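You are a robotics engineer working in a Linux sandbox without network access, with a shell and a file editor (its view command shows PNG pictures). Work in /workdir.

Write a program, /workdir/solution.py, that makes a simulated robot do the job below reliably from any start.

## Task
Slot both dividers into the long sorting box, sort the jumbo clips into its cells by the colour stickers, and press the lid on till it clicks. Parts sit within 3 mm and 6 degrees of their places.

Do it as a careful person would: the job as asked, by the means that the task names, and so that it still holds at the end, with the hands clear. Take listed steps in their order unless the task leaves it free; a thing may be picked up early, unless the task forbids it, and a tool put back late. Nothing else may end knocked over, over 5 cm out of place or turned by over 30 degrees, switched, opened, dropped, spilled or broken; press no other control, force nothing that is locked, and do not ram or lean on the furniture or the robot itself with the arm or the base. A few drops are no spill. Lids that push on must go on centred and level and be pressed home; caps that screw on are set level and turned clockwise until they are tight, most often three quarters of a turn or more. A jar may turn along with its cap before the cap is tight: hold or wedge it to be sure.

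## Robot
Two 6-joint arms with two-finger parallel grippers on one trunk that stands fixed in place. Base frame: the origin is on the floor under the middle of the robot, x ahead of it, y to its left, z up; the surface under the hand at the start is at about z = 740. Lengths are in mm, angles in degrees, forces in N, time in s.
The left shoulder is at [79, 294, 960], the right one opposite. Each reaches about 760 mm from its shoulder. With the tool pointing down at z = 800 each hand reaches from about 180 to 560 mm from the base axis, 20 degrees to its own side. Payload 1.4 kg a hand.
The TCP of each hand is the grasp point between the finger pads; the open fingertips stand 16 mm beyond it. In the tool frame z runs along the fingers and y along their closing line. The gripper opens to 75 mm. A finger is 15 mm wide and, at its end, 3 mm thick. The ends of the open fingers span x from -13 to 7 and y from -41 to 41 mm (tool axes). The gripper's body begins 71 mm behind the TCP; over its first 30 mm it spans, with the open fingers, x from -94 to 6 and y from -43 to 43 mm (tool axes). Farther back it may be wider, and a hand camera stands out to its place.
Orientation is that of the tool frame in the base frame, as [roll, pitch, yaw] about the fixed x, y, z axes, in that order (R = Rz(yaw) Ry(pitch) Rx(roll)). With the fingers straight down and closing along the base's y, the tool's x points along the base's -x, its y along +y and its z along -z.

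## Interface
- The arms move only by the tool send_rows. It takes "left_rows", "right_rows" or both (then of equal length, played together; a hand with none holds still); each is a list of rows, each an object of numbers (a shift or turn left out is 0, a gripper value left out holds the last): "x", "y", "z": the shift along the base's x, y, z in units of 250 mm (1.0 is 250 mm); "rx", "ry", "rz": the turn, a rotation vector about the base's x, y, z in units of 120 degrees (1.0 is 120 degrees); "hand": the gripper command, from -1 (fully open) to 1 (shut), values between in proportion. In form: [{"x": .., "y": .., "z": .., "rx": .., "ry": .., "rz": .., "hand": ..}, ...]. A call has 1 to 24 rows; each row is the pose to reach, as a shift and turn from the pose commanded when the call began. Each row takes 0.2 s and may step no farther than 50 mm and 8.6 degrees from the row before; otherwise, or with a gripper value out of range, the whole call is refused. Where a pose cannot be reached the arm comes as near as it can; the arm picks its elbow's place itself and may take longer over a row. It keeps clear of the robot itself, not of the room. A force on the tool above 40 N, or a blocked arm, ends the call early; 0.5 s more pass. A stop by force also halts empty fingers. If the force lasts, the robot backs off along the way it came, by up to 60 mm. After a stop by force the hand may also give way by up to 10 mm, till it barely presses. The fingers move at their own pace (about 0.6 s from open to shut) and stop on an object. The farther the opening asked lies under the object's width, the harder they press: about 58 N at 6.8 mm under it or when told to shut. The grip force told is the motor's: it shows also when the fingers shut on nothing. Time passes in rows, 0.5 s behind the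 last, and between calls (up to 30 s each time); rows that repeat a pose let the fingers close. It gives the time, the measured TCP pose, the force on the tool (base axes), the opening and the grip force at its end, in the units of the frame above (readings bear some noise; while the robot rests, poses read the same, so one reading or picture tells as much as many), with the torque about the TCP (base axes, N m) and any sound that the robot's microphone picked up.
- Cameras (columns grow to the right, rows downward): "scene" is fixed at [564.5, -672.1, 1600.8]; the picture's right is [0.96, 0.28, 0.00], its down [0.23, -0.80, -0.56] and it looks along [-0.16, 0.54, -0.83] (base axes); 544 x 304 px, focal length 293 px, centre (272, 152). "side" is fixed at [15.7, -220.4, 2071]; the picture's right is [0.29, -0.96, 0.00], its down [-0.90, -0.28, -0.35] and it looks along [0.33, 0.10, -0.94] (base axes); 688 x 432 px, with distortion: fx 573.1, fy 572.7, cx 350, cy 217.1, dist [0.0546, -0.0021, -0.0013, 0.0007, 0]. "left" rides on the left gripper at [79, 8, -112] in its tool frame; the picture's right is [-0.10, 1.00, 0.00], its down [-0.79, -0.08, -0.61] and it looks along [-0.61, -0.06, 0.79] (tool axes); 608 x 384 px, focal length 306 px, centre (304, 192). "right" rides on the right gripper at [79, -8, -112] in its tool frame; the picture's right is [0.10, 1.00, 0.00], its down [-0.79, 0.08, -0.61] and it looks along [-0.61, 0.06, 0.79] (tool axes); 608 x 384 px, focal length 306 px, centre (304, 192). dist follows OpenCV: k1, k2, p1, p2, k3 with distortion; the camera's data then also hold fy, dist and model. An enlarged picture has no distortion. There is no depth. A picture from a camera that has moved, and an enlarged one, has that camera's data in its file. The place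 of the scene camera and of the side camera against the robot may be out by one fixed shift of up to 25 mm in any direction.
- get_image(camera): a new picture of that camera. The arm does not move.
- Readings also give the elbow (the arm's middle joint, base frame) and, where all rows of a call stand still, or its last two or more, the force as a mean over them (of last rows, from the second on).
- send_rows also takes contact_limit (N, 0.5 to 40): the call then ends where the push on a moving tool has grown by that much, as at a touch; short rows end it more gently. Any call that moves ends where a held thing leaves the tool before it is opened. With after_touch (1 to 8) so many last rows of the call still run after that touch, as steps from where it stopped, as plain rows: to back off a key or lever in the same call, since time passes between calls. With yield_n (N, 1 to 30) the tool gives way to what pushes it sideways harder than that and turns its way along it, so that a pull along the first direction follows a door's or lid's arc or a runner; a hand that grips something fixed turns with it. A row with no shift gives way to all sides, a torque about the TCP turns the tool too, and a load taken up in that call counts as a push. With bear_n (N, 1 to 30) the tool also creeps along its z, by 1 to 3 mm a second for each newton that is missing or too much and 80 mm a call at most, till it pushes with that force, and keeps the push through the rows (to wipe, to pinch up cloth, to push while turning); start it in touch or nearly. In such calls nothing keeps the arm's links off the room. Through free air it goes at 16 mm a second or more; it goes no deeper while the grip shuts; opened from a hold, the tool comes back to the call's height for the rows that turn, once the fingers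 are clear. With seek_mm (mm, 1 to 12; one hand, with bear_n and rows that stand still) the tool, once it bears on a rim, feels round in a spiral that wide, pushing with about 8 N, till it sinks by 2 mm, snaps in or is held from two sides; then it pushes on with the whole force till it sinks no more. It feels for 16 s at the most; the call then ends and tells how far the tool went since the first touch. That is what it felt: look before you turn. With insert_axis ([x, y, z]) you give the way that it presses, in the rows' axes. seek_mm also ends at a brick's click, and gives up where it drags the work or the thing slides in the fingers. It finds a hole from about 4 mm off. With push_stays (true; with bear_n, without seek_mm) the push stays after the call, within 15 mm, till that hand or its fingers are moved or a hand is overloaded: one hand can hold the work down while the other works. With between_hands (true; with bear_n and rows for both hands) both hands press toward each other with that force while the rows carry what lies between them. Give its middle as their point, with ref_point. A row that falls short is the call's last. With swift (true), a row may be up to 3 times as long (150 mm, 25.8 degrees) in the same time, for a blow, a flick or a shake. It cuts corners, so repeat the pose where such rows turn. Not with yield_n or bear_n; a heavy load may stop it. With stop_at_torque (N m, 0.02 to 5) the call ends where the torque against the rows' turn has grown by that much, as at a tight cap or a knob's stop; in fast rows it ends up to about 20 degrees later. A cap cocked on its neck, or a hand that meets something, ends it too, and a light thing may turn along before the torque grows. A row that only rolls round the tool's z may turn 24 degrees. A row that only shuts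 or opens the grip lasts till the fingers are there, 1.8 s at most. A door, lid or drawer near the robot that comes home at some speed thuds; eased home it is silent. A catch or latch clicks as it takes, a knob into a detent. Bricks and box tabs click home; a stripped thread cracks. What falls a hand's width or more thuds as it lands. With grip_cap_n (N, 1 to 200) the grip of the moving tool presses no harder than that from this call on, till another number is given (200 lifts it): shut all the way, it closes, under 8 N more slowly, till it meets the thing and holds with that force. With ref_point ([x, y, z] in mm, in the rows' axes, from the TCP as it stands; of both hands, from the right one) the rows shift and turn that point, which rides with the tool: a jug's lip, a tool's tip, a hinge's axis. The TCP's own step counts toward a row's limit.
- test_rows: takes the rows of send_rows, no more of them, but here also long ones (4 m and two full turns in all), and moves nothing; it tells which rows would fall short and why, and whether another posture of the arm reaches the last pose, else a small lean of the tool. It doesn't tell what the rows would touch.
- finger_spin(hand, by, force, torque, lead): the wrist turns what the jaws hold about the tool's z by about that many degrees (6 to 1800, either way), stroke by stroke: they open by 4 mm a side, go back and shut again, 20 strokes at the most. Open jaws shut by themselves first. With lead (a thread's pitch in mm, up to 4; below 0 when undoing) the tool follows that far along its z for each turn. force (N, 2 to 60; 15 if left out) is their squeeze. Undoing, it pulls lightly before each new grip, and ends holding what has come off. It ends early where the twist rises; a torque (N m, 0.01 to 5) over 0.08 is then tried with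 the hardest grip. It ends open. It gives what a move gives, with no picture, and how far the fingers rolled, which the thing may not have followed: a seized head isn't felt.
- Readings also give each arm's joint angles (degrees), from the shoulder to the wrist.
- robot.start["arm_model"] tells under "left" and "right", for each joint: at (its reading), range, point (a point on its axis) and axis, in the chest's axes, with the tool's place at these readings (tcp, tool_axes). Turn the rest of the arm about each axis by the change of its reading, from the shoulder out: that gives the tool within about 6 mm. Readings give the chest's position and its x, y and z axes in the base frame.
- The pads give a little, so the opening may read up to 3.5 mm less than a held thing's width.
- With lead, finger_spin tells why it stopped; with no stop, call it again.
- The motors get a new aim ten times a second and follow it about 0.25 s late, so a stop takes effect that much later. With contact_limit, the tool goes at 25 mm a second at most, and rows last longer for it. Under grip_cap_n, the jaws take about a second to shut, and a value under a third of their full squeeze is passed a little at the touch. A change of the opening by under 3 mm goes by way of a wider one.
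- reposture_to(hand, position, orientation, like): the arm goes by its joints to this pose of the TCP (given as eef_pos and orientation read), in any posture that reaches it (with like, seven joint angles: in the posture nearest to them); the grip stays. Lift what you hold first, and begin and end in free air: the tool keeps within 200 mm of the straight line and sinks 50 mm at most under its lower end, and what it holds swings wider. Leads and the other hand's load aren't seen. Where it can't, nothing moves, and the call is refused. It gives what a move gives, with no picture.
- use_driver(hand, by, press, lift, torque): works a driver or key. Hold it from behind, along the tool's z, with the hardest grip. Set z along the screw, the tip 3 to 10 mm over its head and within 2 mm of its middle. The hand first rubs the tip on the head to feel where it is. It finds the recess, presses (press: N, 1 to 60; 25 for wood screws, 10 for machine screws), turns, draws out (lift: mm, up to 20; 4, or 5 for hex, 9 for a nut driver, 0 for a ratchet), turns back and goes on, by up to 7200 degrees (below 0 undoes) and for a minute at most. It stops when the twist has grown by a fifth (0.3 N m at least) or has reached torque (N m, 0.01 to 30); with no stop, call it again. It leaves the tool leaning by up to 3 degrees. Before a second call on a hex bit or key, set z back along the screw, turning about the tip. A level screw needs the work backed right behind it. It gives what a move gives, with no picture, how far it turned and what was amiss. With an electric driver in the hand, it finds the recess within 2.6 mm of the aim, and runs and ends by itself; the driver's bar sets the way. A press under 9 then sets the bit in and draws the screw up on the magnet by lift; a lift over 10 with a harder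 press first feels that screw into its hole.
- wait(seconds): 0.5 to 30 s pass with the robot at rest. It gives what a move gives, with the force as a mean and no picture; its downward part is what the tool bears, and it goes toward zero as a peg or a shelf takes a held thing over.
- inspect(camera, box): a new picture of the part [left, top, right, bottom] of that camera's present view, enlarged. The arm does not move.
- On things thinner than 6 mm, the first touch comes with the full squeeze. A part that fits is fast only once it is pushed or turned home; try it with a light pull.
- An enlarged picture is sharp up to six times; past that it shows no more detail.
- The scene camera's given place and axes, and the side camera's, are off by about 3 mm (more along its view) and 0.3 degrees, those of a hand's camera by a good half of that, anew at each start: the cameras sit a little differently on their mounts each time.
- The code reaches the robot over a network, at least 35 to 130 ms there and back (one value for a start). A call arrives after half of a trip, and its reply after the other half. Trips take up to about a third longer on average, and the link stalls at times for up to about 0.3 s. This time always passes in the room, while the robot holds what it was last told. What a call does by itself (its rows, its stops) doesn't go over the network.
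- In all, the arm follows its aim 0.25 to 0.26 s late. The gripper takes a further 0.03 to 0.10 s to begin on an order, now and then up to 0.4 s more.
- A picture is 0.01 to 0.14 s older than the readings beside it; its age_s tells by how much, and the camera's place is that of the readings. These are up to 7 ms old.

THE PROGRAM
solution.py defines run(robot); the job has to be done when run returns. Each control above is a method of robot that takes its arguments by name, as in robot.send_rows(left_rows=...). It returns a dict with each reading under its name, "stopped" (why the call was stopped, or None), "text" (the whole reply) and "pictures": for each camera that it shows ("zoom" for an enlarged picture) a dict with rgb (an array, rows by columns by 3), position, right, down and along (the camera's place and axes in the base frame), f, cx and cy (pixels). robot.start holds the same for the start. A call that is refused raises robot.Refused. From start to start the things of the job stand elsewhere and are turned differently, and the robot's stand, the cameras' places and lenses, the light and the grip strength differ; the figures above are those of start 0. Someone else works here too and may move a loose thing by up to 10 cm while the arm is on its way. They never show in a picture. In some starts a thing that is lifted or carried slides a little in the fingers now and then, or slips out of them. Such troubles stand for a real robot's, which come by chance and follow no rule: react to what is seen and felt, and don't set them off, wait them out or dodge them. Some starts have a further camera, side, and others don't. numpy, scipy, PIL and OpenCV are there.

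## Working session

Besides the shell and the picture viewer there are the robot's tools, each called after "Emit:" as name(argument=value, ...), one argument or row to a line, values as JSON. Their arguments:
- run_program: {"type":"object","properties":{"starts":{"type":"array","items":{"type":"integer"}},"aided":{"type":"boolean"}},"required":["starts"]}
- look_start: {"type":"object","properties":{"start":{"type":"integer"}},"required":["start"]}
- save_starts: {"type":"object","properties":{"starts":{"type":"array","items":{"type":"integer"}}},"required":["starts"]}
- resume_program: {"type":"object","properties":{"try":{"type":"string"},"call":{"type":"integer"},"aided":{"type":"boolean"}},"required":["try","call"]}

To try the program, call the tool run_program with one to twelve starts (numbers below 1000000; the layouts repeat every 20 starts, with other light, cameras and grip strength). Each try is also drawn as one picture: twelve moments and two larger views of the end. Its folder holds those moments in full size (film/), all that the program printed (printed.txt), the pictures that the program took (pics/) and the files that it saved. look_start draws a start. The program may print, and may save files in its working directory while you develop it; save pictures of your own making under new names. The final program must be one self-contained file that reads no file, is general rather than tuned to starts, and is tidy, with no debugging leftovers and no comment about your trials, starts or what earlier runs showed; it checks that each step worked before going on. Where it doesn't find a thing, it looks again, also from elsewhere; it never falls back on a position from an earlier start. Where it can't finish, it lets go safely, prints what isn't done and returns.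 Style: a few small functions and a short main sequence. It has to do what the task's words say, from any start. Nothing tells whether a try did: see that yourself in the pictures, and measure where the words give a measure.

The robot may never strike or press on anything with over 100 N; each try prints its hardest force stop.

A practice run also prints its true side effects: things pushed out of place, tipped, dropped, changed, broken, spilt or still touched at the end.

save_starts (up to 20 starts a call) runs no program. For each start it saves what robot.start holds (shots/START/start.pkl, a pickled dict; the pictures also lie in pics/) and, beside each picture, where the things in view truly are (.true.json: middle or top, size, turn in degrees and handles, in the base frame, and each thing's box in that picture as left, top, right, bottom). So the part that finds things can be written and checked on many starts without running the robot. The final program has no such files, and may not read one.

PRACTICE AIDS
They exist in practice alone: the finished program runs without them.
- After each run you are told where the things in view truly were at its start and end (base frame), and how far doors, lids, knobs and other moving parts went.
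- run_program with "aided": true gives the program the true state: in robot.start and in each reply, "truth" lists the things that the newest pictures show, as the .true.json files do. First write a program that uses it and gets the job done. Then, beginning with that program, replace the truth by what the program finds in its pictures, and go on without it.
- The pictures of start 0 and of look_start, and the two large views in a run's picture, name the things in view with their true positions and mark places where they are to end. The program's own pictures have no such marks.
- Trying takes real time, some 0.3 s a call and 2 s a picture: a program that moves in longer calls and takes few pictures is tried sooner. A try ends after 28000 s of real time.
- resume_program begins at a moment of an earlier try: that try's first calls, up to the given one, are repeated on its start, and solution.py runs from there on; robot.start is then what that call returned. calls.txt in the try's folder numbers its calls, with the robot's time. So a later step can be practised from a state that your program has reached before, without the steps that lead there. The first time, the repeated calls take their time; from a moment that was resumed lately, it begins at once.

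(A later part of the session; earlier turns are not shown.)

```bash
cd /workdir && ls . src tools && cat src/a_core.py src/b_arm.py
```

```text
.:
pics
runs
shots
solution.py
src
start0
tmp
tools

src:
a_core.py
b_arm.py
c_things.py
d_moves.py
e_bench.py
f_steps.py

tools:
base.py
build.sh
check.py
dev.py
harness.py
judge.py
layouts.py
mont.py
show.py
sub.py
vis0.py
from collections import namedtuple
from contextlib import suppress
from itertools import product

import cv2
import numpy as np
from numpy.linalg import inv, norm
from scipy.ndimage import gaussian_filter1d
from scipy.optimize import least_squares
from scipy.spatial.transform import Rotation

# ---------------------------------------------------------------- poses (4 x 4, mm and degrees)


def pose(x=0, y=0, z=0, rx=0, ry=0, rz=0):
    """The pose with this shift and rotation vector."""
    m = np.eye(4)
    m[:3, :3] = cv2.Rodrigues(np.radians([rx, ry, rz]))[0]
    m[:3, 3] = x, y, z
    return m


def twist(m):
    """Shift and rotation vector of a pose."""
    return np.r_[m[:3, 3], Rotation.from_matrix(m[:3, :3]).as_rotvec(degrees=True)]


def carry(m, points):
    return points @ m[:3, :3].T + m[:3, 3]


def heading(m):
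    return np.degrees(np.arctan2(m[1, 0], m[0, 0]))


def level(m, z):
    """The pose laid flat at height z."""
    return pose(m[0, 3], m[1, 3], z, rz=heading(m))


def first(pair):
    return pair[0]


def apart(a, b):
    """Distance between two poses as seen from above."""
    return norm(a[:2, 3] - b[:2, 3])


# ---------------------------------------------------------------- outlines
# An outline is an array of edge samples: a point, the edge's direction, and the way to its brighter side.


def line(a, b, bright, step=2.0):
    a, b = np.array(a, float), np.array(b, float)
    n = max(2, round(norm(b - a) / step))
    return np.stack(np.broadcast_arrays(a + np.outer(np.arange(n) + .5, b - a) / n, (b - a) / norm(b - a), bright), 1)


def arc(x, y, radius, start=0, end=360, n=40):
    angles = np.radians(start + (end - start) * (np.arange(n) + .5) / n)
    outward = np.c_[np.cos(angles), np.sin(angles), np.zeros(n)]
    return np.stack([[x, y, 0] + radius * outward, np.cross([0, 0, 1], outward), outward], 1)


def cuboid(size, eye):
    """The silhouette of a cuboid whose origin is the middle of its top."""
    half, axes, middle = np.array(size) / 2, np.eye(3), np.array([0, 0, -size[2] / 2])
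    edges = []
    for (i, j, k), a, b in product([(0, 1, 2), (1, 2, 0), (2, 0, 1)], (-1, 1), (-1, 1)):
        if (a * (eye - middle)[i] > half[i]) != (b * (eye - middle)[j] > half[j]):
            outward = a * axes[i] + b * axes[j]
            ends = middle + half * [outward - axes[k], outward + axes[k]]
            edges.append(line(*ends, -outward, size[k] ** .5 / 4))
    return np.vstack(edges)


def wire(path, radius, eye):
    """Both edges of a round wire along this path."""
    side = np.cross(path[:, 1], eye - path[:, 0])
    side /= norm(side, axis=1)[:, None]
    return np.vstack([np.stack([path[:, 0] + s * radius * side, path[:, 1], -s * side], 1) for s in (-1, 1)])


# A tone turns colours into one or more kinds of brightness; an edge may show in any of them.


def brightest(rgb):
    return [rgb.max(-1)]


def whiteness(rgb):
    return [rgb.min(-1)]


def woodiness(rgb):
    return [rgb[..., 0] - rgb[..., 2], rgb[..., 2]]


def contrast(rgb):
    return [sign * rgb[..., channel] for sign in (-1, 1) for channel in (0, 2)]


# outline(eye) is what shows from that place; faint is the least slope of an edge, and mm the grain of a search.
Shape = namedtuple('Shape', 'name outline tone faint mm')

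# ---------------------------------------------------------------- finding shapes in a picture


class View:
    """A picture with its camera's pose; what the gripper hides is NaN."""

    def __init__(self, picture, camera, hulls=()):
        self.rgb = picture['rgb'].astype(np.float32)
        self.f, self.centre = picture['f'], np.array([picture['cx'], picture['cy']]) - .5
        self.camera = camera
        hidden = np.zeros(self.rgb.shape[:2], np.uint8)
        for hull in hulls:
            cv2.fillConvexPoly(hidden, cv2.convexHull(self.project(hull).round().astype(np.int32)), 1)
        self.rgb[hidden > 0] = np.nan

    def project(self, points):
        p = carry(inv(self.camera), points)
        return p[..., :2] / np.maximum(p[..., 2:], 1) * self.f + self.centre

    def sample(self, pixels):
        return cv2.remap(self.rgb, pixels.astype(np.float32), None, cv2.INTER_LINEAR, borderValue=(np.nan,) * 3)

    def colour(self, points):
        """The median colour at those of these points that show."""
        colours = self.sample(self.project(points)[None])[0]
        colours = colours[np.isfinite(colours[:, 0])]
        return np.median(colours, 0) + 1 if len(colours) else np.ones(3)

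    def flatten(self, plane, half, mm):
        """The square of that plane round its origin, seen straight on, at mm to the pixel."""
        x, y = np.meshgrid(*[np.arange(-half, half + 1) * mm] * 2)
        return self.sample(self.project(carry(plane, np.dstack([x, y, 0 * x]))))


def edge_maps(grey, faint):
    """For 16 directions, how clear an edge near every second pixel gets brighter that way (0 to 1)."""
    grey = cv2.GaussianBlur(grey, (5, 5), .8)
    gx, gy = cv2.Sobel(grey, -1, 1, 0, scale=1 / 8), cv2.Sobel(grey, -1, 0, 1, scale=1 / 8)
    size = np.hypot(gx, gy) + 1e-6
    clear = size ** 2 / (size ** 2 + faint ** 2)
    maps = []
    for a in np.arange(16, dtype=np.float32) * np.pi / 8:
        one = np.nan_to_num(clear * np.clip((gx * np.cos(a) + gy * np.sin(a)) / size * 9 - 7.8, 0, 1), nan=.3)
        maps.append(cv2.GaussianBlur(cv2.dilate(one, np.ones((3, 3), np.uint8)), (0, 0), .67)[::2, ::2])
    return maps


def search(view, shape, plane, radius, turns, count=1):
    """The best matches (score, pose) of a shape that lies within radius of the plane's origin."""
    eye, mm = (inv(plane) @ view.camera)[:3, 3], shape.mm
    outlines = [carry(pose(rz=turn), shape.outline(carry(pose(rz=-turn), eye))[::2]) for turn in turns]
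    places = [eye + (o[:, 0] - eye) * eye[2] / (eye[2] - o[:, 0, 2:]) for o in outlines]
    places = [np.round(place[:, :2] / mm).astype(int) for place in places]
    span, rim = int(radius / mm), max(abs(p).max() for p in places) + 1
    flat = view.flatten(plane, 2 * (span + rim), mm / 2)
    maps = np.max([edge_maps(grey, shape.faint * 2) for grey in shape.tone(flat)], 0)
    n = 2 * span + 1
    best, turned = np.zeros((n, n), np.float32), np.zeros((n, n))
    for turn, outline, place in zip(turns, outlines, places):
        ways = np.round(np.arctan2(outline[:, 2, 1], outline[:, 2, 0]) * 8 / np.pi).astype(int) % 16
        score = sum(maps[way, y:y + n, x:x + n] for way, (x, y) in zip(ways, place + rim)) / len(outline)
        turned[score > best] = turn
        best = np.maximum(best, score)
    found = []
    for _ in range(count):
        y, x = np.unravel_index(best.argmax(), best.shape)
        found.append((float(best[y, x]), plane @ pose((x - span) * mm, (y - span) * mm, rz=turned[y, x])))
        cv2.circle(best, (int(x), int(y)), int(12 / mm), 0, -1)
    return found


def find_edges(view, shape, outline, at, reach):
    """For each sample: the pixel of the best edge within reach, its normal in mm per pixel, if seen, if found."""
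    points = carry(at, outline[:, 0])
    pixels = view.project(points)
    along, bright = (view.project(carry(at, outline[:, 0] + .1 * outline[:, k])) - pixels for k in (1, 2))
    along /= norm(along, axis=1)[:, None] + 1e-9
    normal = along[:, ::-1] * [1, -1]
    normal *= np.sign((normal * bright).sum(1))[:, None]
    scale = view.f / np.maximum(carry(inv(view.camera), points)[:, 2], 20)
    steps = np.arange(-(n := int(2 * reach * np.median(scale)) + 7), n + 1) / 2
    rays = pixels[:, None] + steps[:, None] * normal[:, None]
    profiles = shape.tone(np.mean([view.sample(rays + k * along[:, None]) for k in (-1.5, -.5, .5, 1.5)], 0))
    slope = 2 * gaussian_filter1d(profiles, 1.5, order=1, truncate=2.7).max(0)
    seen = np.isfinite(slope[:, n])
    slope = np.nan_to_num(slope, nan=np.inf)
    peaks = (slope > np.roll(slope, 1, 1).clip(shape.faint)) & (slope >= np.roll(slope, -1, 1)) & np.isfinite(slope)
    merit = np.sqrt(np.where(peaks, slope, 0)) * (1 - .6 * (2 * steps / n) ** 2)
    i, k = np.arange(len(points)), merit[:, 3:-3].argmax(1) + 3
    found = seen & peaks[i, k]
    before, peak, after = (np.where(found, slope[i, k + d], 1 - abs(d)) for d in (-1, 0, 1))
    offset = steps[k] + (after - before) / (2 * peak - before - after) / 4
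    return pixels + offset[:, None] * normal, normal / scale[:, None], seen, found


def fit(view, shape, guess, slack, reaches=(3, 1.5, .6)):
    """Fits a pose to the picture's edges; slack is how far each of its six values may be off the guess.

    Gives the pose and, for each sample, 1 if it lies on an edge, 0 if not and NaN if it is hidden."""
    change, prior = np.zeros(6), np.diag(1 / np.square(slack, dtype=float))
    for reach in reaches:
        outline = shape.outline((inv(guess @ pose(*change)) @ view.camera)[:3, 3])
        pixels, normal, seen, found = find_edges(view, shape, outline, guess @ pose(*change), reach)
        pixel = np.median(norm(normal, axis=1))

        def misses(c):
            return ((view.project(carry(guess @ pose(*c), outline[:, 0])) - pixels) * normal).sum(1)

        for soft in np.geomspace(reach / 2, max(.3 * pixel, reach / 8), 7):
            miss = misses(change)
            jacobian = np.stack([misses(change + d) - miss for d in np.eye(6) / 100], 1) * 100
            weighted = jacobian.T * found / (1 + (miss / soft) ** 2) ** 2 / (1.5 * soft) ** 2
            change -= np.linalg.solve(weighted @ jacobian + prior, weighted @ miss + prior @ change)
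    return guess @ pose(*change), np.where(seen, found & (abs(misses(change)) < max(.3, .7 * pixel)), np.nan)


def support(hits, least=.4):
    """The share of the visible samples that lie on an edge; at least this share counts as visible."""
    return np.nansum(hits) / max(least * len(hits), np.isfinite(hits).sum())


# ---------------------------------------------------------------- one arm with its camera

TABLE = 740.0
TIP = 16.0                                          # from the TCP to the fingertips
DOWN = pose(ry=180)                                 # fingers down, camera toward the robot
FRICTION = np.array([.2, .85, .45, .4, .3, .45])    # degrees by which each joint trails its command
WAY = np.array([1, 1, 1, -1, 1, 1])                 # the way each joint turns as the hand settles
JOINTS = [0, 1, 3, 4, 5, 6]                         # the entries of the joint readings that move


def finger_outline(opening):
    edges = [((7, 2.9, 13), (7, 7.45, -12), (0, 1, 0), 2), ((7, 10.65, -20), (7, 19.85, -42), (0, 1, 0), 3),
             ((6.5, .6, 15.5), (6.5, 2.4, 15.5), (1, 0, 1), .25), ((4, .15, 16), (-5, .15, 16), (0, 0, 1), 1),
             ((-8.85, .1, 12), (-46.1, 1.4, -30), (-1, 0, 0), 4)]
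    finger = np.vstack([line(*edge) for edge in edges])
    finger[:, 0, 1] += opening / 2
    return np.vstack([finger, finger * [1, -1, 1]])


def gripper_hulls(opening):
    """Convex pieces, in the tool frame, that cover the fingers and the body with a little to spare."""
    cuts = [np.array([[x, opening / 2 + y, z] for x in (7.6, back) for y in (-.6, outer)])
            for z, back, outer in ((16.4, -7, 3.3), (-15, -35, 9), (-52, -68, 26), (-95, -95, 28))]
    finger = [np.vstack(cuts[i:i + 2]) for i in range(3)]
    body = np.array([[x, y, z] for x in (8, -95) for y in (-58, 58) for z in (-62, -95)])
    return finger + [piece * [1, -1, 1] for piece in finger] + [body]


class Trouble(Exception):
    """A step did not work."""


class Arm:
    """Moves one hand to true poses. Its joint offsets and camera mount are learnt from its own pictures."""

    def __init__(self, robot, side):
        self.robot, self.side = robot, side
        model, chest = robot.start['arm_model'][side], np.array(robot.start['chest position'])
        self.zero, self.limits, points, axes = (np.array(model[k])[JOINTS] for k in ('at', 'range', 'point', 'axis'))
        self.points, self.axes = points + chest, axes / norm(axes, axis=1)[:, None]
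        turn = Rotation.from_matrix(np.transpose(model['tool_axes'])).as_rotvec(degrees=True)
        self.home = pose(*(model['tcp'] + chest), *turn)
        self.offsets, self.sounds, self.view, self.load = np.zeros(6), '', None, None
        self.read(robot.start)
        self.aim = self.joints
        self.lens = lens = robot.start['pictures'][side]
        turn = Rotation.from_matrix(np.transpose([lens[k] for k in ('right', 'down', 'along')]))
        self.mount = inv(self.tool) @ pose(*lens['position'], *turn.as_rotvec(degrees=True))

    def chain(self, joints):
        """The displacement of each link from where it was at the start."""
        links = [np.eye(4)]
        for axis, point, angle in zip(self.axes, self.points, joints - self.zero):
            step = pose(0, 0, 0, *axis * angle)
            step[:3, 3] = point - step[:3, :3] @ point
            links.append(links[-1] @ step)
        return np.array(links[1:])

    def forward(self, joints):
        return self.chain(joints)[-1] @ self.home

    def solve(self, target, joints=(10, 40, 80, 55, 90, 0)):
        """The joint angles that give this pose, or None."""
        for _ in range(25):
            links = self.chain(joints)
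            tool = links[-1] @ self.home
            miss = np.r_[target[:3, 3] - tool[:3, 3], twist(target @ inv(tool))[3:]]
            if abs(miss).max() < .002:
                return np.r_[joints[:5], (joints[5] + 180) % 360 - 180]
            axes, points = (np.einsum('kij,kj->ki', links[:, :3, :3], v) for v in (self.axes, self.points))
            rates = np.c_[np.radians(np.cross(axes, tool[:3, 3] - points - links[:, :3, 3])), axes]
            step = np.linalg.solve(rates @ rates.T + 1e-4 * np.eye(6), rates @ miss)
            joints = joints + step * min(1, 25 / abs(step).max())
        return None

    def room(self, target):
        """Degrees left to the nearest joint limit at this pose; the elbow counts as ending short of straight."""
        joints = self.solve(target)
        if joints is None:
            return -99
        joints = joints - self.offsets
        return min(*(joints - self.limits[:, 0]), *(self.limits[:, 1] - joints), (joints[2] - 15) / 3)

    @property
    def tool(self):
        return self.forward(self.joints + self.offsets)

    def read(self, reply):
        turn = Rotation.from_euler('xyz', reply[self.side + '_orientation'], degrees=True).as_rotvec(degrees=True)
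        rough = np.array(reply[self.side + '_joint angles'])[JOINTS]
        fine = self.solve(pose(*reply[self.side + '_eef_pos'], *turn), rough)
        self.joints = rough if fine is None else fine
        self.opening = reply[self.side + '_opening']
        self.sounds += ''.join(text for text in reply['text'].splitlines() if text.startswith('heard'))

    def call(self, control, **arguments):
        try:
            return getattr(self.robot, control)(**arguments)
        except self.robot.Refused as refusal:
            raise Trouble(f'{control} was refused: {refusal}') from refusal

    def send(self, poses, opening=None, **options):
        """Commands these poses, one to a row."""
        hand = {} if opening is None else {'hand': float(np.clip(1 - opening / 37.5, -1, 1))}
        for i in range(0, len(poses), 20):
            begin, part = self.forward(self.aim), poses[i:i + 20]
            rows = [np.r_[(m[:3, 3] - begin[:3, 3]) / 250, twist(m @ inv(begin))[3:] / 120].tolist() for m in part]
            rows = [dict(zip(('x', 'y', 'z', 'rx', 'ry', 'rz'), row), **hand) for row in rows]
            reply = self.call('send_rows', **{self.side + '_rows': rows}, **options)
            self.read(reply)
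            aim = self.solve(part[-1], self.joints)
            self.aim = self.joints if aim is None or reply['stopped'] else aim
            if reply['stopped']:
                raise Trouble(f'the {self.side} arm was stopped: {reply["stopped"]}')

    def ramp(self, begin, end, rows):
        """Poses along a straight line between joint angles, with the height kept from sagging."""
        poses = [self.forward(joints) for joints in np.linspace(begin, end, rows + 1)]
        for m, z in zip(poses, np.linspace(poses[0][2, 3], poses[-1][2, 3], rows + 1)):
            m[2, 3] = z
        return poses[1:]

    def paced(self, begin, end, step):
        """A ramp with rows of at most step mm and 7.5 degrees."""
        trial = [self.forward(begin)] + self.ramp(begin, end, 6)
        rows = 6 * max(max(norm(d[:3]) / step, norm(d[3:]) / 7.5) for d in map(twist, inv(trial[:-1]) @ trial[1:]))
        return self.ramp(begin, end, int(rows) + 1)

    def angles(self, target):
        if self.room(target) < 0:
            raise Trouble(f'the {self.side} arm cannot reach {target[:3, 3].round()}')
        return self.solve(target) - self.offsets

    def move(self, *targets, opening=None, step=35.0, **options):
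        """Goes through these poses at step mm to the row, each joint led by its friction."""
        poses, joints, aim = [], self.joints, self.aim
        for target in targets:
            goal = self.angles(target)
            lead = FRICTION * np.clip((goal - joints) / .1, -1, 1)
            poses += self.paced(aim, joints + lead, 25) + self.paced(joints + lead, goal + lead, step)
            joints, aim = goal, goal + lead
        self.send(poses, opening, **options)
        if norm(twist(inv(self.tool) @ targets[-1]) * [1, 1, 1, 3, 3, 3]) > 25:
            self.aim = self.joints
            raise Trouble(f'the {self.side} arm fell short')

    def settle(self, target, gain, opening=None):
        """Comes to rest at a near pose, always from the same side, so that friction and play repeat.

        This share of the miss is learnt for the next moves."""
        above, goal = self.angles(pose(z=3) @ target), self.angles(target)
        back, lead = above - WAY * (FRICTION + .7), WAY * FRICTION
        self.send(self.ramp(self.aim, back, 1 + int(abs(back - self.aim).max() / 3)) + [self.forward(back)]
                  + self.ramp(back, above + lead, 3) + self.ramp(above + lead, goal + lead, 2), opening)
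        self.aim = self.aim + gain * np.clip(self.joints - goal, -.8, .8)

    def slide(self, *shifts, step=2.0, **options):
        """Shifts the commanded pose in straight lines through these offsets."""
        path = [np.zeros(3)]
        for shift in shifts:
            path += list(np.linspace(path[-1], shift, 2 + int(norm(shift - path[-1]) / step))[1:])
        self.send([pose(*shift) @ self.forward(self.aim) for shift in path[1:]], **options)

    def grip(self, opening, **options):
        self.send([self.forward(self.aim)], opening, **options)

    def calibrate(self, sightings, height):
        """Learns the joint offsets from (joint angles, pose in the tool frame) of one level thing at this height."""
        def places(offsets):
            return [self.forward(joints + offsets) @ seen for joints, seen in sightings]

        def misses(x):
            return np.r_[x[:6] / 3, np.ravel([twist(inv(guess @ pose(x[6], x[7], rz=x[8])) @ m) / [1, 1, .7, .2, .2, .2]
                                              for m in places(x[:6])])]

        guess = level(places(self.offsets)[-1], height)
        result = least_squares(misses, np.r_[self.offsets, 0, 0, 0], loss='soft_l1')
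        dbg('residual', abs(result.fun).max())
        if abs(result.fun).max() > 8:
            raise Trouble('the views do not agree')
        self.offsets = result.x[:6]
        return places(self.offsets)[-1]

    def look(self, points=None, masked=True):
        """A new view from this hand, enlarged as far as these points stay in it."""
        camera = self.tool @ self.mount
        if points is None:
            picture = self.call('get_image', camera=self.side)['pictures'][self.side]
        else:
            size = np.array(self.lens['rgb'].shape[1::-1])
            pixels = View(self.lens, camera).project(points).clip(0, size)
            half = size * max(1 / 6, *np.ptp(pixels, axis=0) / size) / 2
            middle = ((pixels.min(0) + pixels.max(0)) / 2).clip(half, size - half)
            box = np.r_[middle - half, middle + half].round().astype(int).tolist()
            picture = self.call('inspect', camera=self.side, box=box)['pictures']['zoom']
        self.view = View(picture, camera, [carry(self.tool, hull) for hull in gripper_hulls(self.opening) if masked])
        return self.view

    def find_fingers(self):
        """Corrects the camera's mount by where the open fingers show; tells if they were clear enough."""
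        shape = Shape('fingers', lambda eye: finger_outline(self.opening), brightest, 1, 1)
        view = self.look(carry(self.tool, np.array([[7, -52, 28], [7, 52, 28], [7, 0, -30]])), masked=False)
        fingers, hits = fit(view, shape, self.tool, (4, 4, 4, .1, .1, .1), (6, 3, 1.5, .6))
        if support(hits) > .75:
            self.mount = inv(fingers) @ view.camera
        return support(hits) > .75
```

```bash
cd /workdir && cat src/c_things.py src/d_moves.py src/e_bench.py
```

```text
# ---------------------------------------------------------------- the things of the job

FLOOR, RIM = TABLE + 1.3, 19.7                      # the box's frame lies on its floor; its rim is this far above
CELLS = [(x * 59.85, y * 12.45) for x, y in [(-1, -1), (0, -1), (0, 1), (1, -1), (1, 1)]]
RINGS = np.vstack([arc(x, y, 10.5) for x, y in CELLS])
CLIP_PATH = np.vstack([line((-11.3, 4.75, 0), (19.5, 4.75, 0), 0), arc(19.5, 0, 4.75, -90, 90, 14),
                       line((19.5, -4.75, 0), (-20.3, -4.75, 0), 0), arc(-20.3, -.83, 3.92, 90, 270, 14),
                       line((-20.3, 3.1, 0), (8.3, 3.1, 0), 0), arc(8.3, 0, 3.1, -90, 90, 10),
                       line((8.3, -3.1, 0), (-9, -3.1, 0), 0)])


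def box_outline(eye):
    walls = cuboid((180, 51, 21), eye - [0, 0, RIM])[::2]
    walls[:, 0, 2] += RIM
    return np.vstack([RINGS, walls])


def block_outline(eye):
    """The block's silhouette, the edges of its top and the near lips of its two slots."""
    lips = [line((x + 1.3 * near, -20, 0), (x + 1.3 * near, 20, 0), (near, 0, 0))
            for x in (-25, 25) for near in [np.sign(eye[0] - x)]]
    return np.vstack([cuboid((90, 40, 14), eye)[::2], cuboid((90, 40, .01), np.array([0, 0, 1])), *lips])


def divider_outline(eye):
    """What shows of a divider between the fingers: its top, and the bottom and sides of both legs."""
    near = .75 * np.sign(eye[0])
    edges = [line((-near, -19, -.1), (-near, 19, -.1), (0, 0, -1), 1.3)]
    for s in (-1, 1):
        edges += [line((near, 2.5 * s, -17.9), (near, 22 * s, -17.9), (0, 0, 1), 1.3),
                  line((near, 23.5 * s, -17), (near, 23.5 * s, -9), (0, -s, 0), .6),
                  line((near, 1.3 * s, -17), (near, 1.3 * s, -12), (0, s, 0), 1)]
    return np.vstack(edges)


BOX = Shape('box', box_outline, lambda rgb: brightest(rgb) + whiteness(rgb), 1, 2)
STICKERS = Shape('box', lambda eye: RINGS, brightest, 1, 2)
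BLOCK = Shape('block', block_outline, woodiness, 1, 2)
STANDING = Shape('standing divider', lambda eye: cuboid((1.8, 47, 10), eye), contrast, 1, 1)
DIVIDER = Shape('divider', divider_outline, contrast, 1.5, .7)
CLIP = Shape('clip', lambda eye: wire(CLIP_PATH, .75, eye), brightest, 2, 1)
CLIP_LOOKS = [CLIP] + [CLIP._replace(tone=lambda rgb, c=channel, s=sign: [s * rgb[..., c]], faint=1)
                       for channel in (2, 0, 1) for sign in (-1, 1)]    # for grounds other than the dark mat
LID = Shape('lid', lambda eye: cuboid((184, 55, 9), eye), whiteness, 1, 2)

FLAT = (5, 5, 3, .4, .4, 5)                         # the slack of a thing that lies level
LOOSE = (8, 8, 10, 5, 5, 5)
HALF_TURN = pose(rz=180)


def fit_any_way(view, shape, guess, slack):
    """The support and pose of a shape; a clip is tried either way round and either side up."""
    turns = [np.eye(4), HALF_TURN, pose(rx=180), pose(ry=180)] if shape.name == 'clip' else [np.eye(4)]
    reaches = (1.3, .7, .4) if shape.name == 'clip' else np.geomspace(2.3 * shape.mm, .4, 4)
    fits = [(*fit(view, shape, guess @ turn, slack, reaches), turn) for turn in turns]
    return max(((support(hits), at @ turn) for at, hits, turn in fits), key=first)


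def match(view, shape, guess, radius, slack=FLAT, turn=6):
    """The support and pose of the best fit near the guess."""
    fits = []
    for look in CLIP_LOOKS if shape is CLIP else [shape]:
        guesses = [guess] + [at for _, at in search(view, look, guess, radius, range(-turn, turn + 1, 2), 2)]
        fits += [fit_any_way(view, look, at, slack) for at in guesses]
        if max(fits, key=first)[0] > .78:
            break
    return max(fits, key=first)


def see(arm, shape, guess, radius=8, slack=FLAT, least=.6):
    """Looks closely at a thing that should be within radius of the guess, and gives its pose."""
    points = carry(guess, shape.outline(np.array([1, 1, 300]))[:, 0])
    corners = np.array(list(product((-radius - 4, radius + 4), (-radius - 4, radius + 4), [0])))
    view = arm.look(np.vstack(points + corners[:, None]), masked=shape is not DIVIDER)
    share, at = match(view, shape, guess, radius, slack)
    dbg('see', shape.name, share, twist(inv(guess) @ at), at[2, 3])
    if share < least:
        raise Trouble(f'the {shape.name} is not where it was')
    return at


def around(at, length, width):
    """The corners of a rectangle about this pose."""
    return carry(at, np.array(list(product((-length / 2, length / 2), (-width / 2, width / 2), [0]))))


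def hue(view, at, outline):
    colour = view.colour(carry(at, outline[:, 0]))
    return colour / colour.max()


# ---------------------------------------------------------------- reaching

CRUISE = TABLE + 66                                 # the TCP's height between places


def stance(lean, side=0):
    """The tool's pose with its fingertips at the origin, leaning about the closing line and sideways."""
    return pose(rx=side) @ pose(ry=-lean) @ DOWN @ pose(z=-TIP)


def raised(m):
    return pose(z=max(0, CRUISE - m[2, 3])) @ m


def facing(arm, at, hold):
    """The room that the arm has with this hold on a thing, and the thing's pose turned the better way round."""
    return max(((min(arm.room(m @ hold), arm.room(raised(m @ hold))), m) for m in (at, at @ HALF_TURN)), key=first)


def plan(arms, places, holds):
    """The first hold with which one of the arms reaches all places, as (arm, hold)."""
    for hold, arm in product(holds, arms):
        if all(facing(arm, at, hold)[0] > 4 for at in places):
            return arm, hold
    raise Trouble('out of reach')


def travel(arm, target, opening=None):
    stops = [raised(m) for m in (arm.tool, target) if m[2, 3] < CRUISE - 8]
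    arm.move(*stops, target, opening=opening)


def rise(arm):
    arm.move(raised(arm.tool), step=12)


def line_up(arm, wanted, height, points, tolerance, opening=None):
    """Settles at a height over the tool pose that wanted() sees, till these tool points are plumb over their places.

    Gives the drop that is left."""
    goal = wanted()
    for attempt in range(14):
        arm.settle(pose(z=height) @ goal, max(.3, .8 / (1 + attempt / 2)), opening)
        goal = wanted()
        miss = carry(arm.tool, np.array(points)) - carry(goal, np.array(points))
        dbg('miss', (miss @ level(goal, 0)[:3, :3]).ravel())
        if norm(miss[:, :2], axis=1).max() < tolerance * (1 + attempt / 14):
            return miss[:, 2].mean()
    raise Trouble('the hand did not line up')


def overlook(arm, spot, height=350, roll=0, size=300):
    """Brings the camera over a spot of the table, with the fingers out of the way, and looks at it."""
    offset = spot[:2, 3] - arm.points[0, :2]
    out = np.clip(norm(offset) - .43 * height, 70, 430 - height / 2)
    slant = np.degrees(np.arctan2(norm(offset) - out, height))
    camera = pose(*arm.points[0, :2], TABLE + height, rz=np.degrees(np.arctan2(offset[1], offset[0]))) @ pose(out)
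    travel(arm, camera @ pose(ry=-slant) @ pose(rz=roll) @ pose(ry=21) @ DOWN @ pose(*-arm.mount[:3, 3]))
    return arm.look(arc(*spot[:2, 3], size / 2)[:, 0] + [0, 0, TABLE])


# ---------------------------------------------------------------- what is known of the table

SPOTS = [pose(x, y) for x, y in [(290, 240), (490, 240), (490, 80), (290, 80), (290, -100), (490, -100),
                                 (490, -280), (490, -460), (290, -460), (290, -280)]]
HEIGHTS = {'box': FLOOR, 'block': TABLE + 14, 'lid': TABLE + 9}


class Bench:
    """The two arms, and where they last saw the things."""

    def __init__(self, robot):
        self.arms = [Arm(robot, side) for side in ('right', 'left')]
        self.arm, self.views, self.places, self.stickers, self.sorted = None, [], {}, {}, []

    @property
    def box(self):
        return self.places['box']

    def use(self, arm):
        """Makes this the working arm and moves any other out of its way."""
        if arm is not self.arm:
            for other in self.arms:
                if other is not arm:
                    side = np.sign(other.points[0, 1])
                    travel(other, pose(z=max(0, CRUISE + 30 - other.tool[2, 3])) @ other.tool)
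                    travel(other, pose(250, 470 * side, 950, rz=30 * side) @ DOWN)
        self.arm = arm

    def survey(self):
        """Looks over all of the table that the arms reach."""
        self.use(self.arms[0])
        self.views = [(spot, overlook(self.arm, spot)) for spot in SPOTS]

    def plausible(self, view, shape, at):
        """Tells a thing from other rectangles by its colour and place."""
        if shape is BLOCK:
            red, green, blue = hue(view, at, arc(0, 0, 13))
            return red == 1 and .55 < green < .92 and .2 < blue < .75
        if shape is LID:
            edge = shape.outline((inv(at) @ view.camera)[:3, 3])
            return apart(at, self.box) > 40 and view.colour(carry(at, edge[:, 0] + edge[:, 2])).min() > 85
        return True

    def matches(self, view, spot, shape):
        """Each (merit, pose) of a large thing near the spot; what is hidden of it lowers the merit."""
        found = []
        for rise_by in (0, -16, 16) if shape is BOX else (0,):
            plane = pose(*spot[:2, 3], HEIGHTS[shape.name] + rise_by)
            for _, guess in search(view, shape, plane, 130, range(0, 360 if shape is BOX else 180, 3), 2):
                at, hits = fit(view, shape, guess, LOOSE if shape is BOX else FLAT, (5, 2, .8))
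                if self.plausible(view, shape, at):
                    found.append((np.nan_to_num(hits, nan=.25).mean(), at))
        return found

    def find(self, shape, arm=None):
        """Finds a large thing: where it was last, else where the survey shows it, else by a new survey."""
        def guesses():
            if shape.name in self.places:
                yield self.places[shape.name]
            for _ in range(2):
                found = [one for spot, view in self.views for one in self.matches(view, spot, shape)]
                yield from (at for _, at in sorted(found, key=first, reverse=True)[:2])
                self.survey()

        for at in guesses():
            self.use(arm or min(self.arms, key=lambda arm: norm(at[:2, 3] - arm.points[0, :2])))
            for roll in (0, 25):
                spot, view = at, overlook(self.arm, at, 300, roll, 380)
                merit, at = max(self.matches(view, spot, shape), key=first, default=(0, at))
                dbg('find', shape.name, merit, twist(at))
                if merit > .65 and apart(spot, at) < 40:
                    self.places[shape.name] = level(at, at[2, 3])
                    return self.places[shape.name]
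        raise Trouble(f'the {shape.name} is nowhere to be seen')

    def track(self, shape, radius=10):
        """Looks again, from where the hand is, at a large thing."""
        name, least = shape.name, .4 if shape is STICKERS else .5
        self.places[name] = see(self.arm, shape, level(self.places[name], HEIGHTS[name]), radius, FLAT, least)
        return self.places[name]

    def calibrate(self):
        """Each arm learns its camera's mount, its joint offsets and the stickers' colours from views of the box."""
        centres = []
        for arm in self.arms:
            box, sightings, hues, mounted = self.find(BOX, arm), [], [], False
            for roll in (0, -40, 40):
                overlook(arm, box, 220, roll)
                mounted = mounted or arm.find_fingers()
                box = see(arm, BOX, box, 30, LOOSE)
                sightings.append((arm.joints, inv(arm.view.camera) @ box))
                hues.append([hue(arm.view, box, arc(x, y, 6)) for x, y in CELLS])
                box = arm.calibrate([(joints, arm.mount @ seen) for joints, seen in sightings], FLOOR)
            dbg('calibrated', arm.side, mounted, arm.offsets, twist(box), np.median(hues, 0).ravel())
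            self.places['box'], self.stickers[arm] = level(box, FLOOR), np.median(hues, 0)
            centres.append(box[:2, 3])
        swings = [np.radians(np.cross([0, 0, 1], self.box[:3, 3] - arm.points[0]))[:2] for arm in self.arms]
        turns = np.linalg.solve(np.c_[swings[0], -swings[1]], centres[1] - centres[0])
        if abs(turns).max() > 5:
            raise Trouble('the arms do not agree on where the box is')
        for arm, turn in zip(self.arms, turns):
            arm.offsets[0] += turn
        self.box[:2, 3] += swings[1] * turns[1]
        dbg('turns', turns, twist(self.box))

    def over_box(self, seat, hold, shape=BOX):
        """Carries the hand over a seat of the box, wherever that has got to; gives the seat as the hand faces it."""
        for attempt in range(2):
            faced = inv(self.box) @ facing(self.arm, self.box @ seat, hold)[1]
            travel(self.arm, raised(self.box @ faced @ hold))
            try:
                self.track(shape, 14)
                return faced
            except Trouble:
                self.find(BOX, self.arm)
        raise Trouble('the box is lost from view')
```

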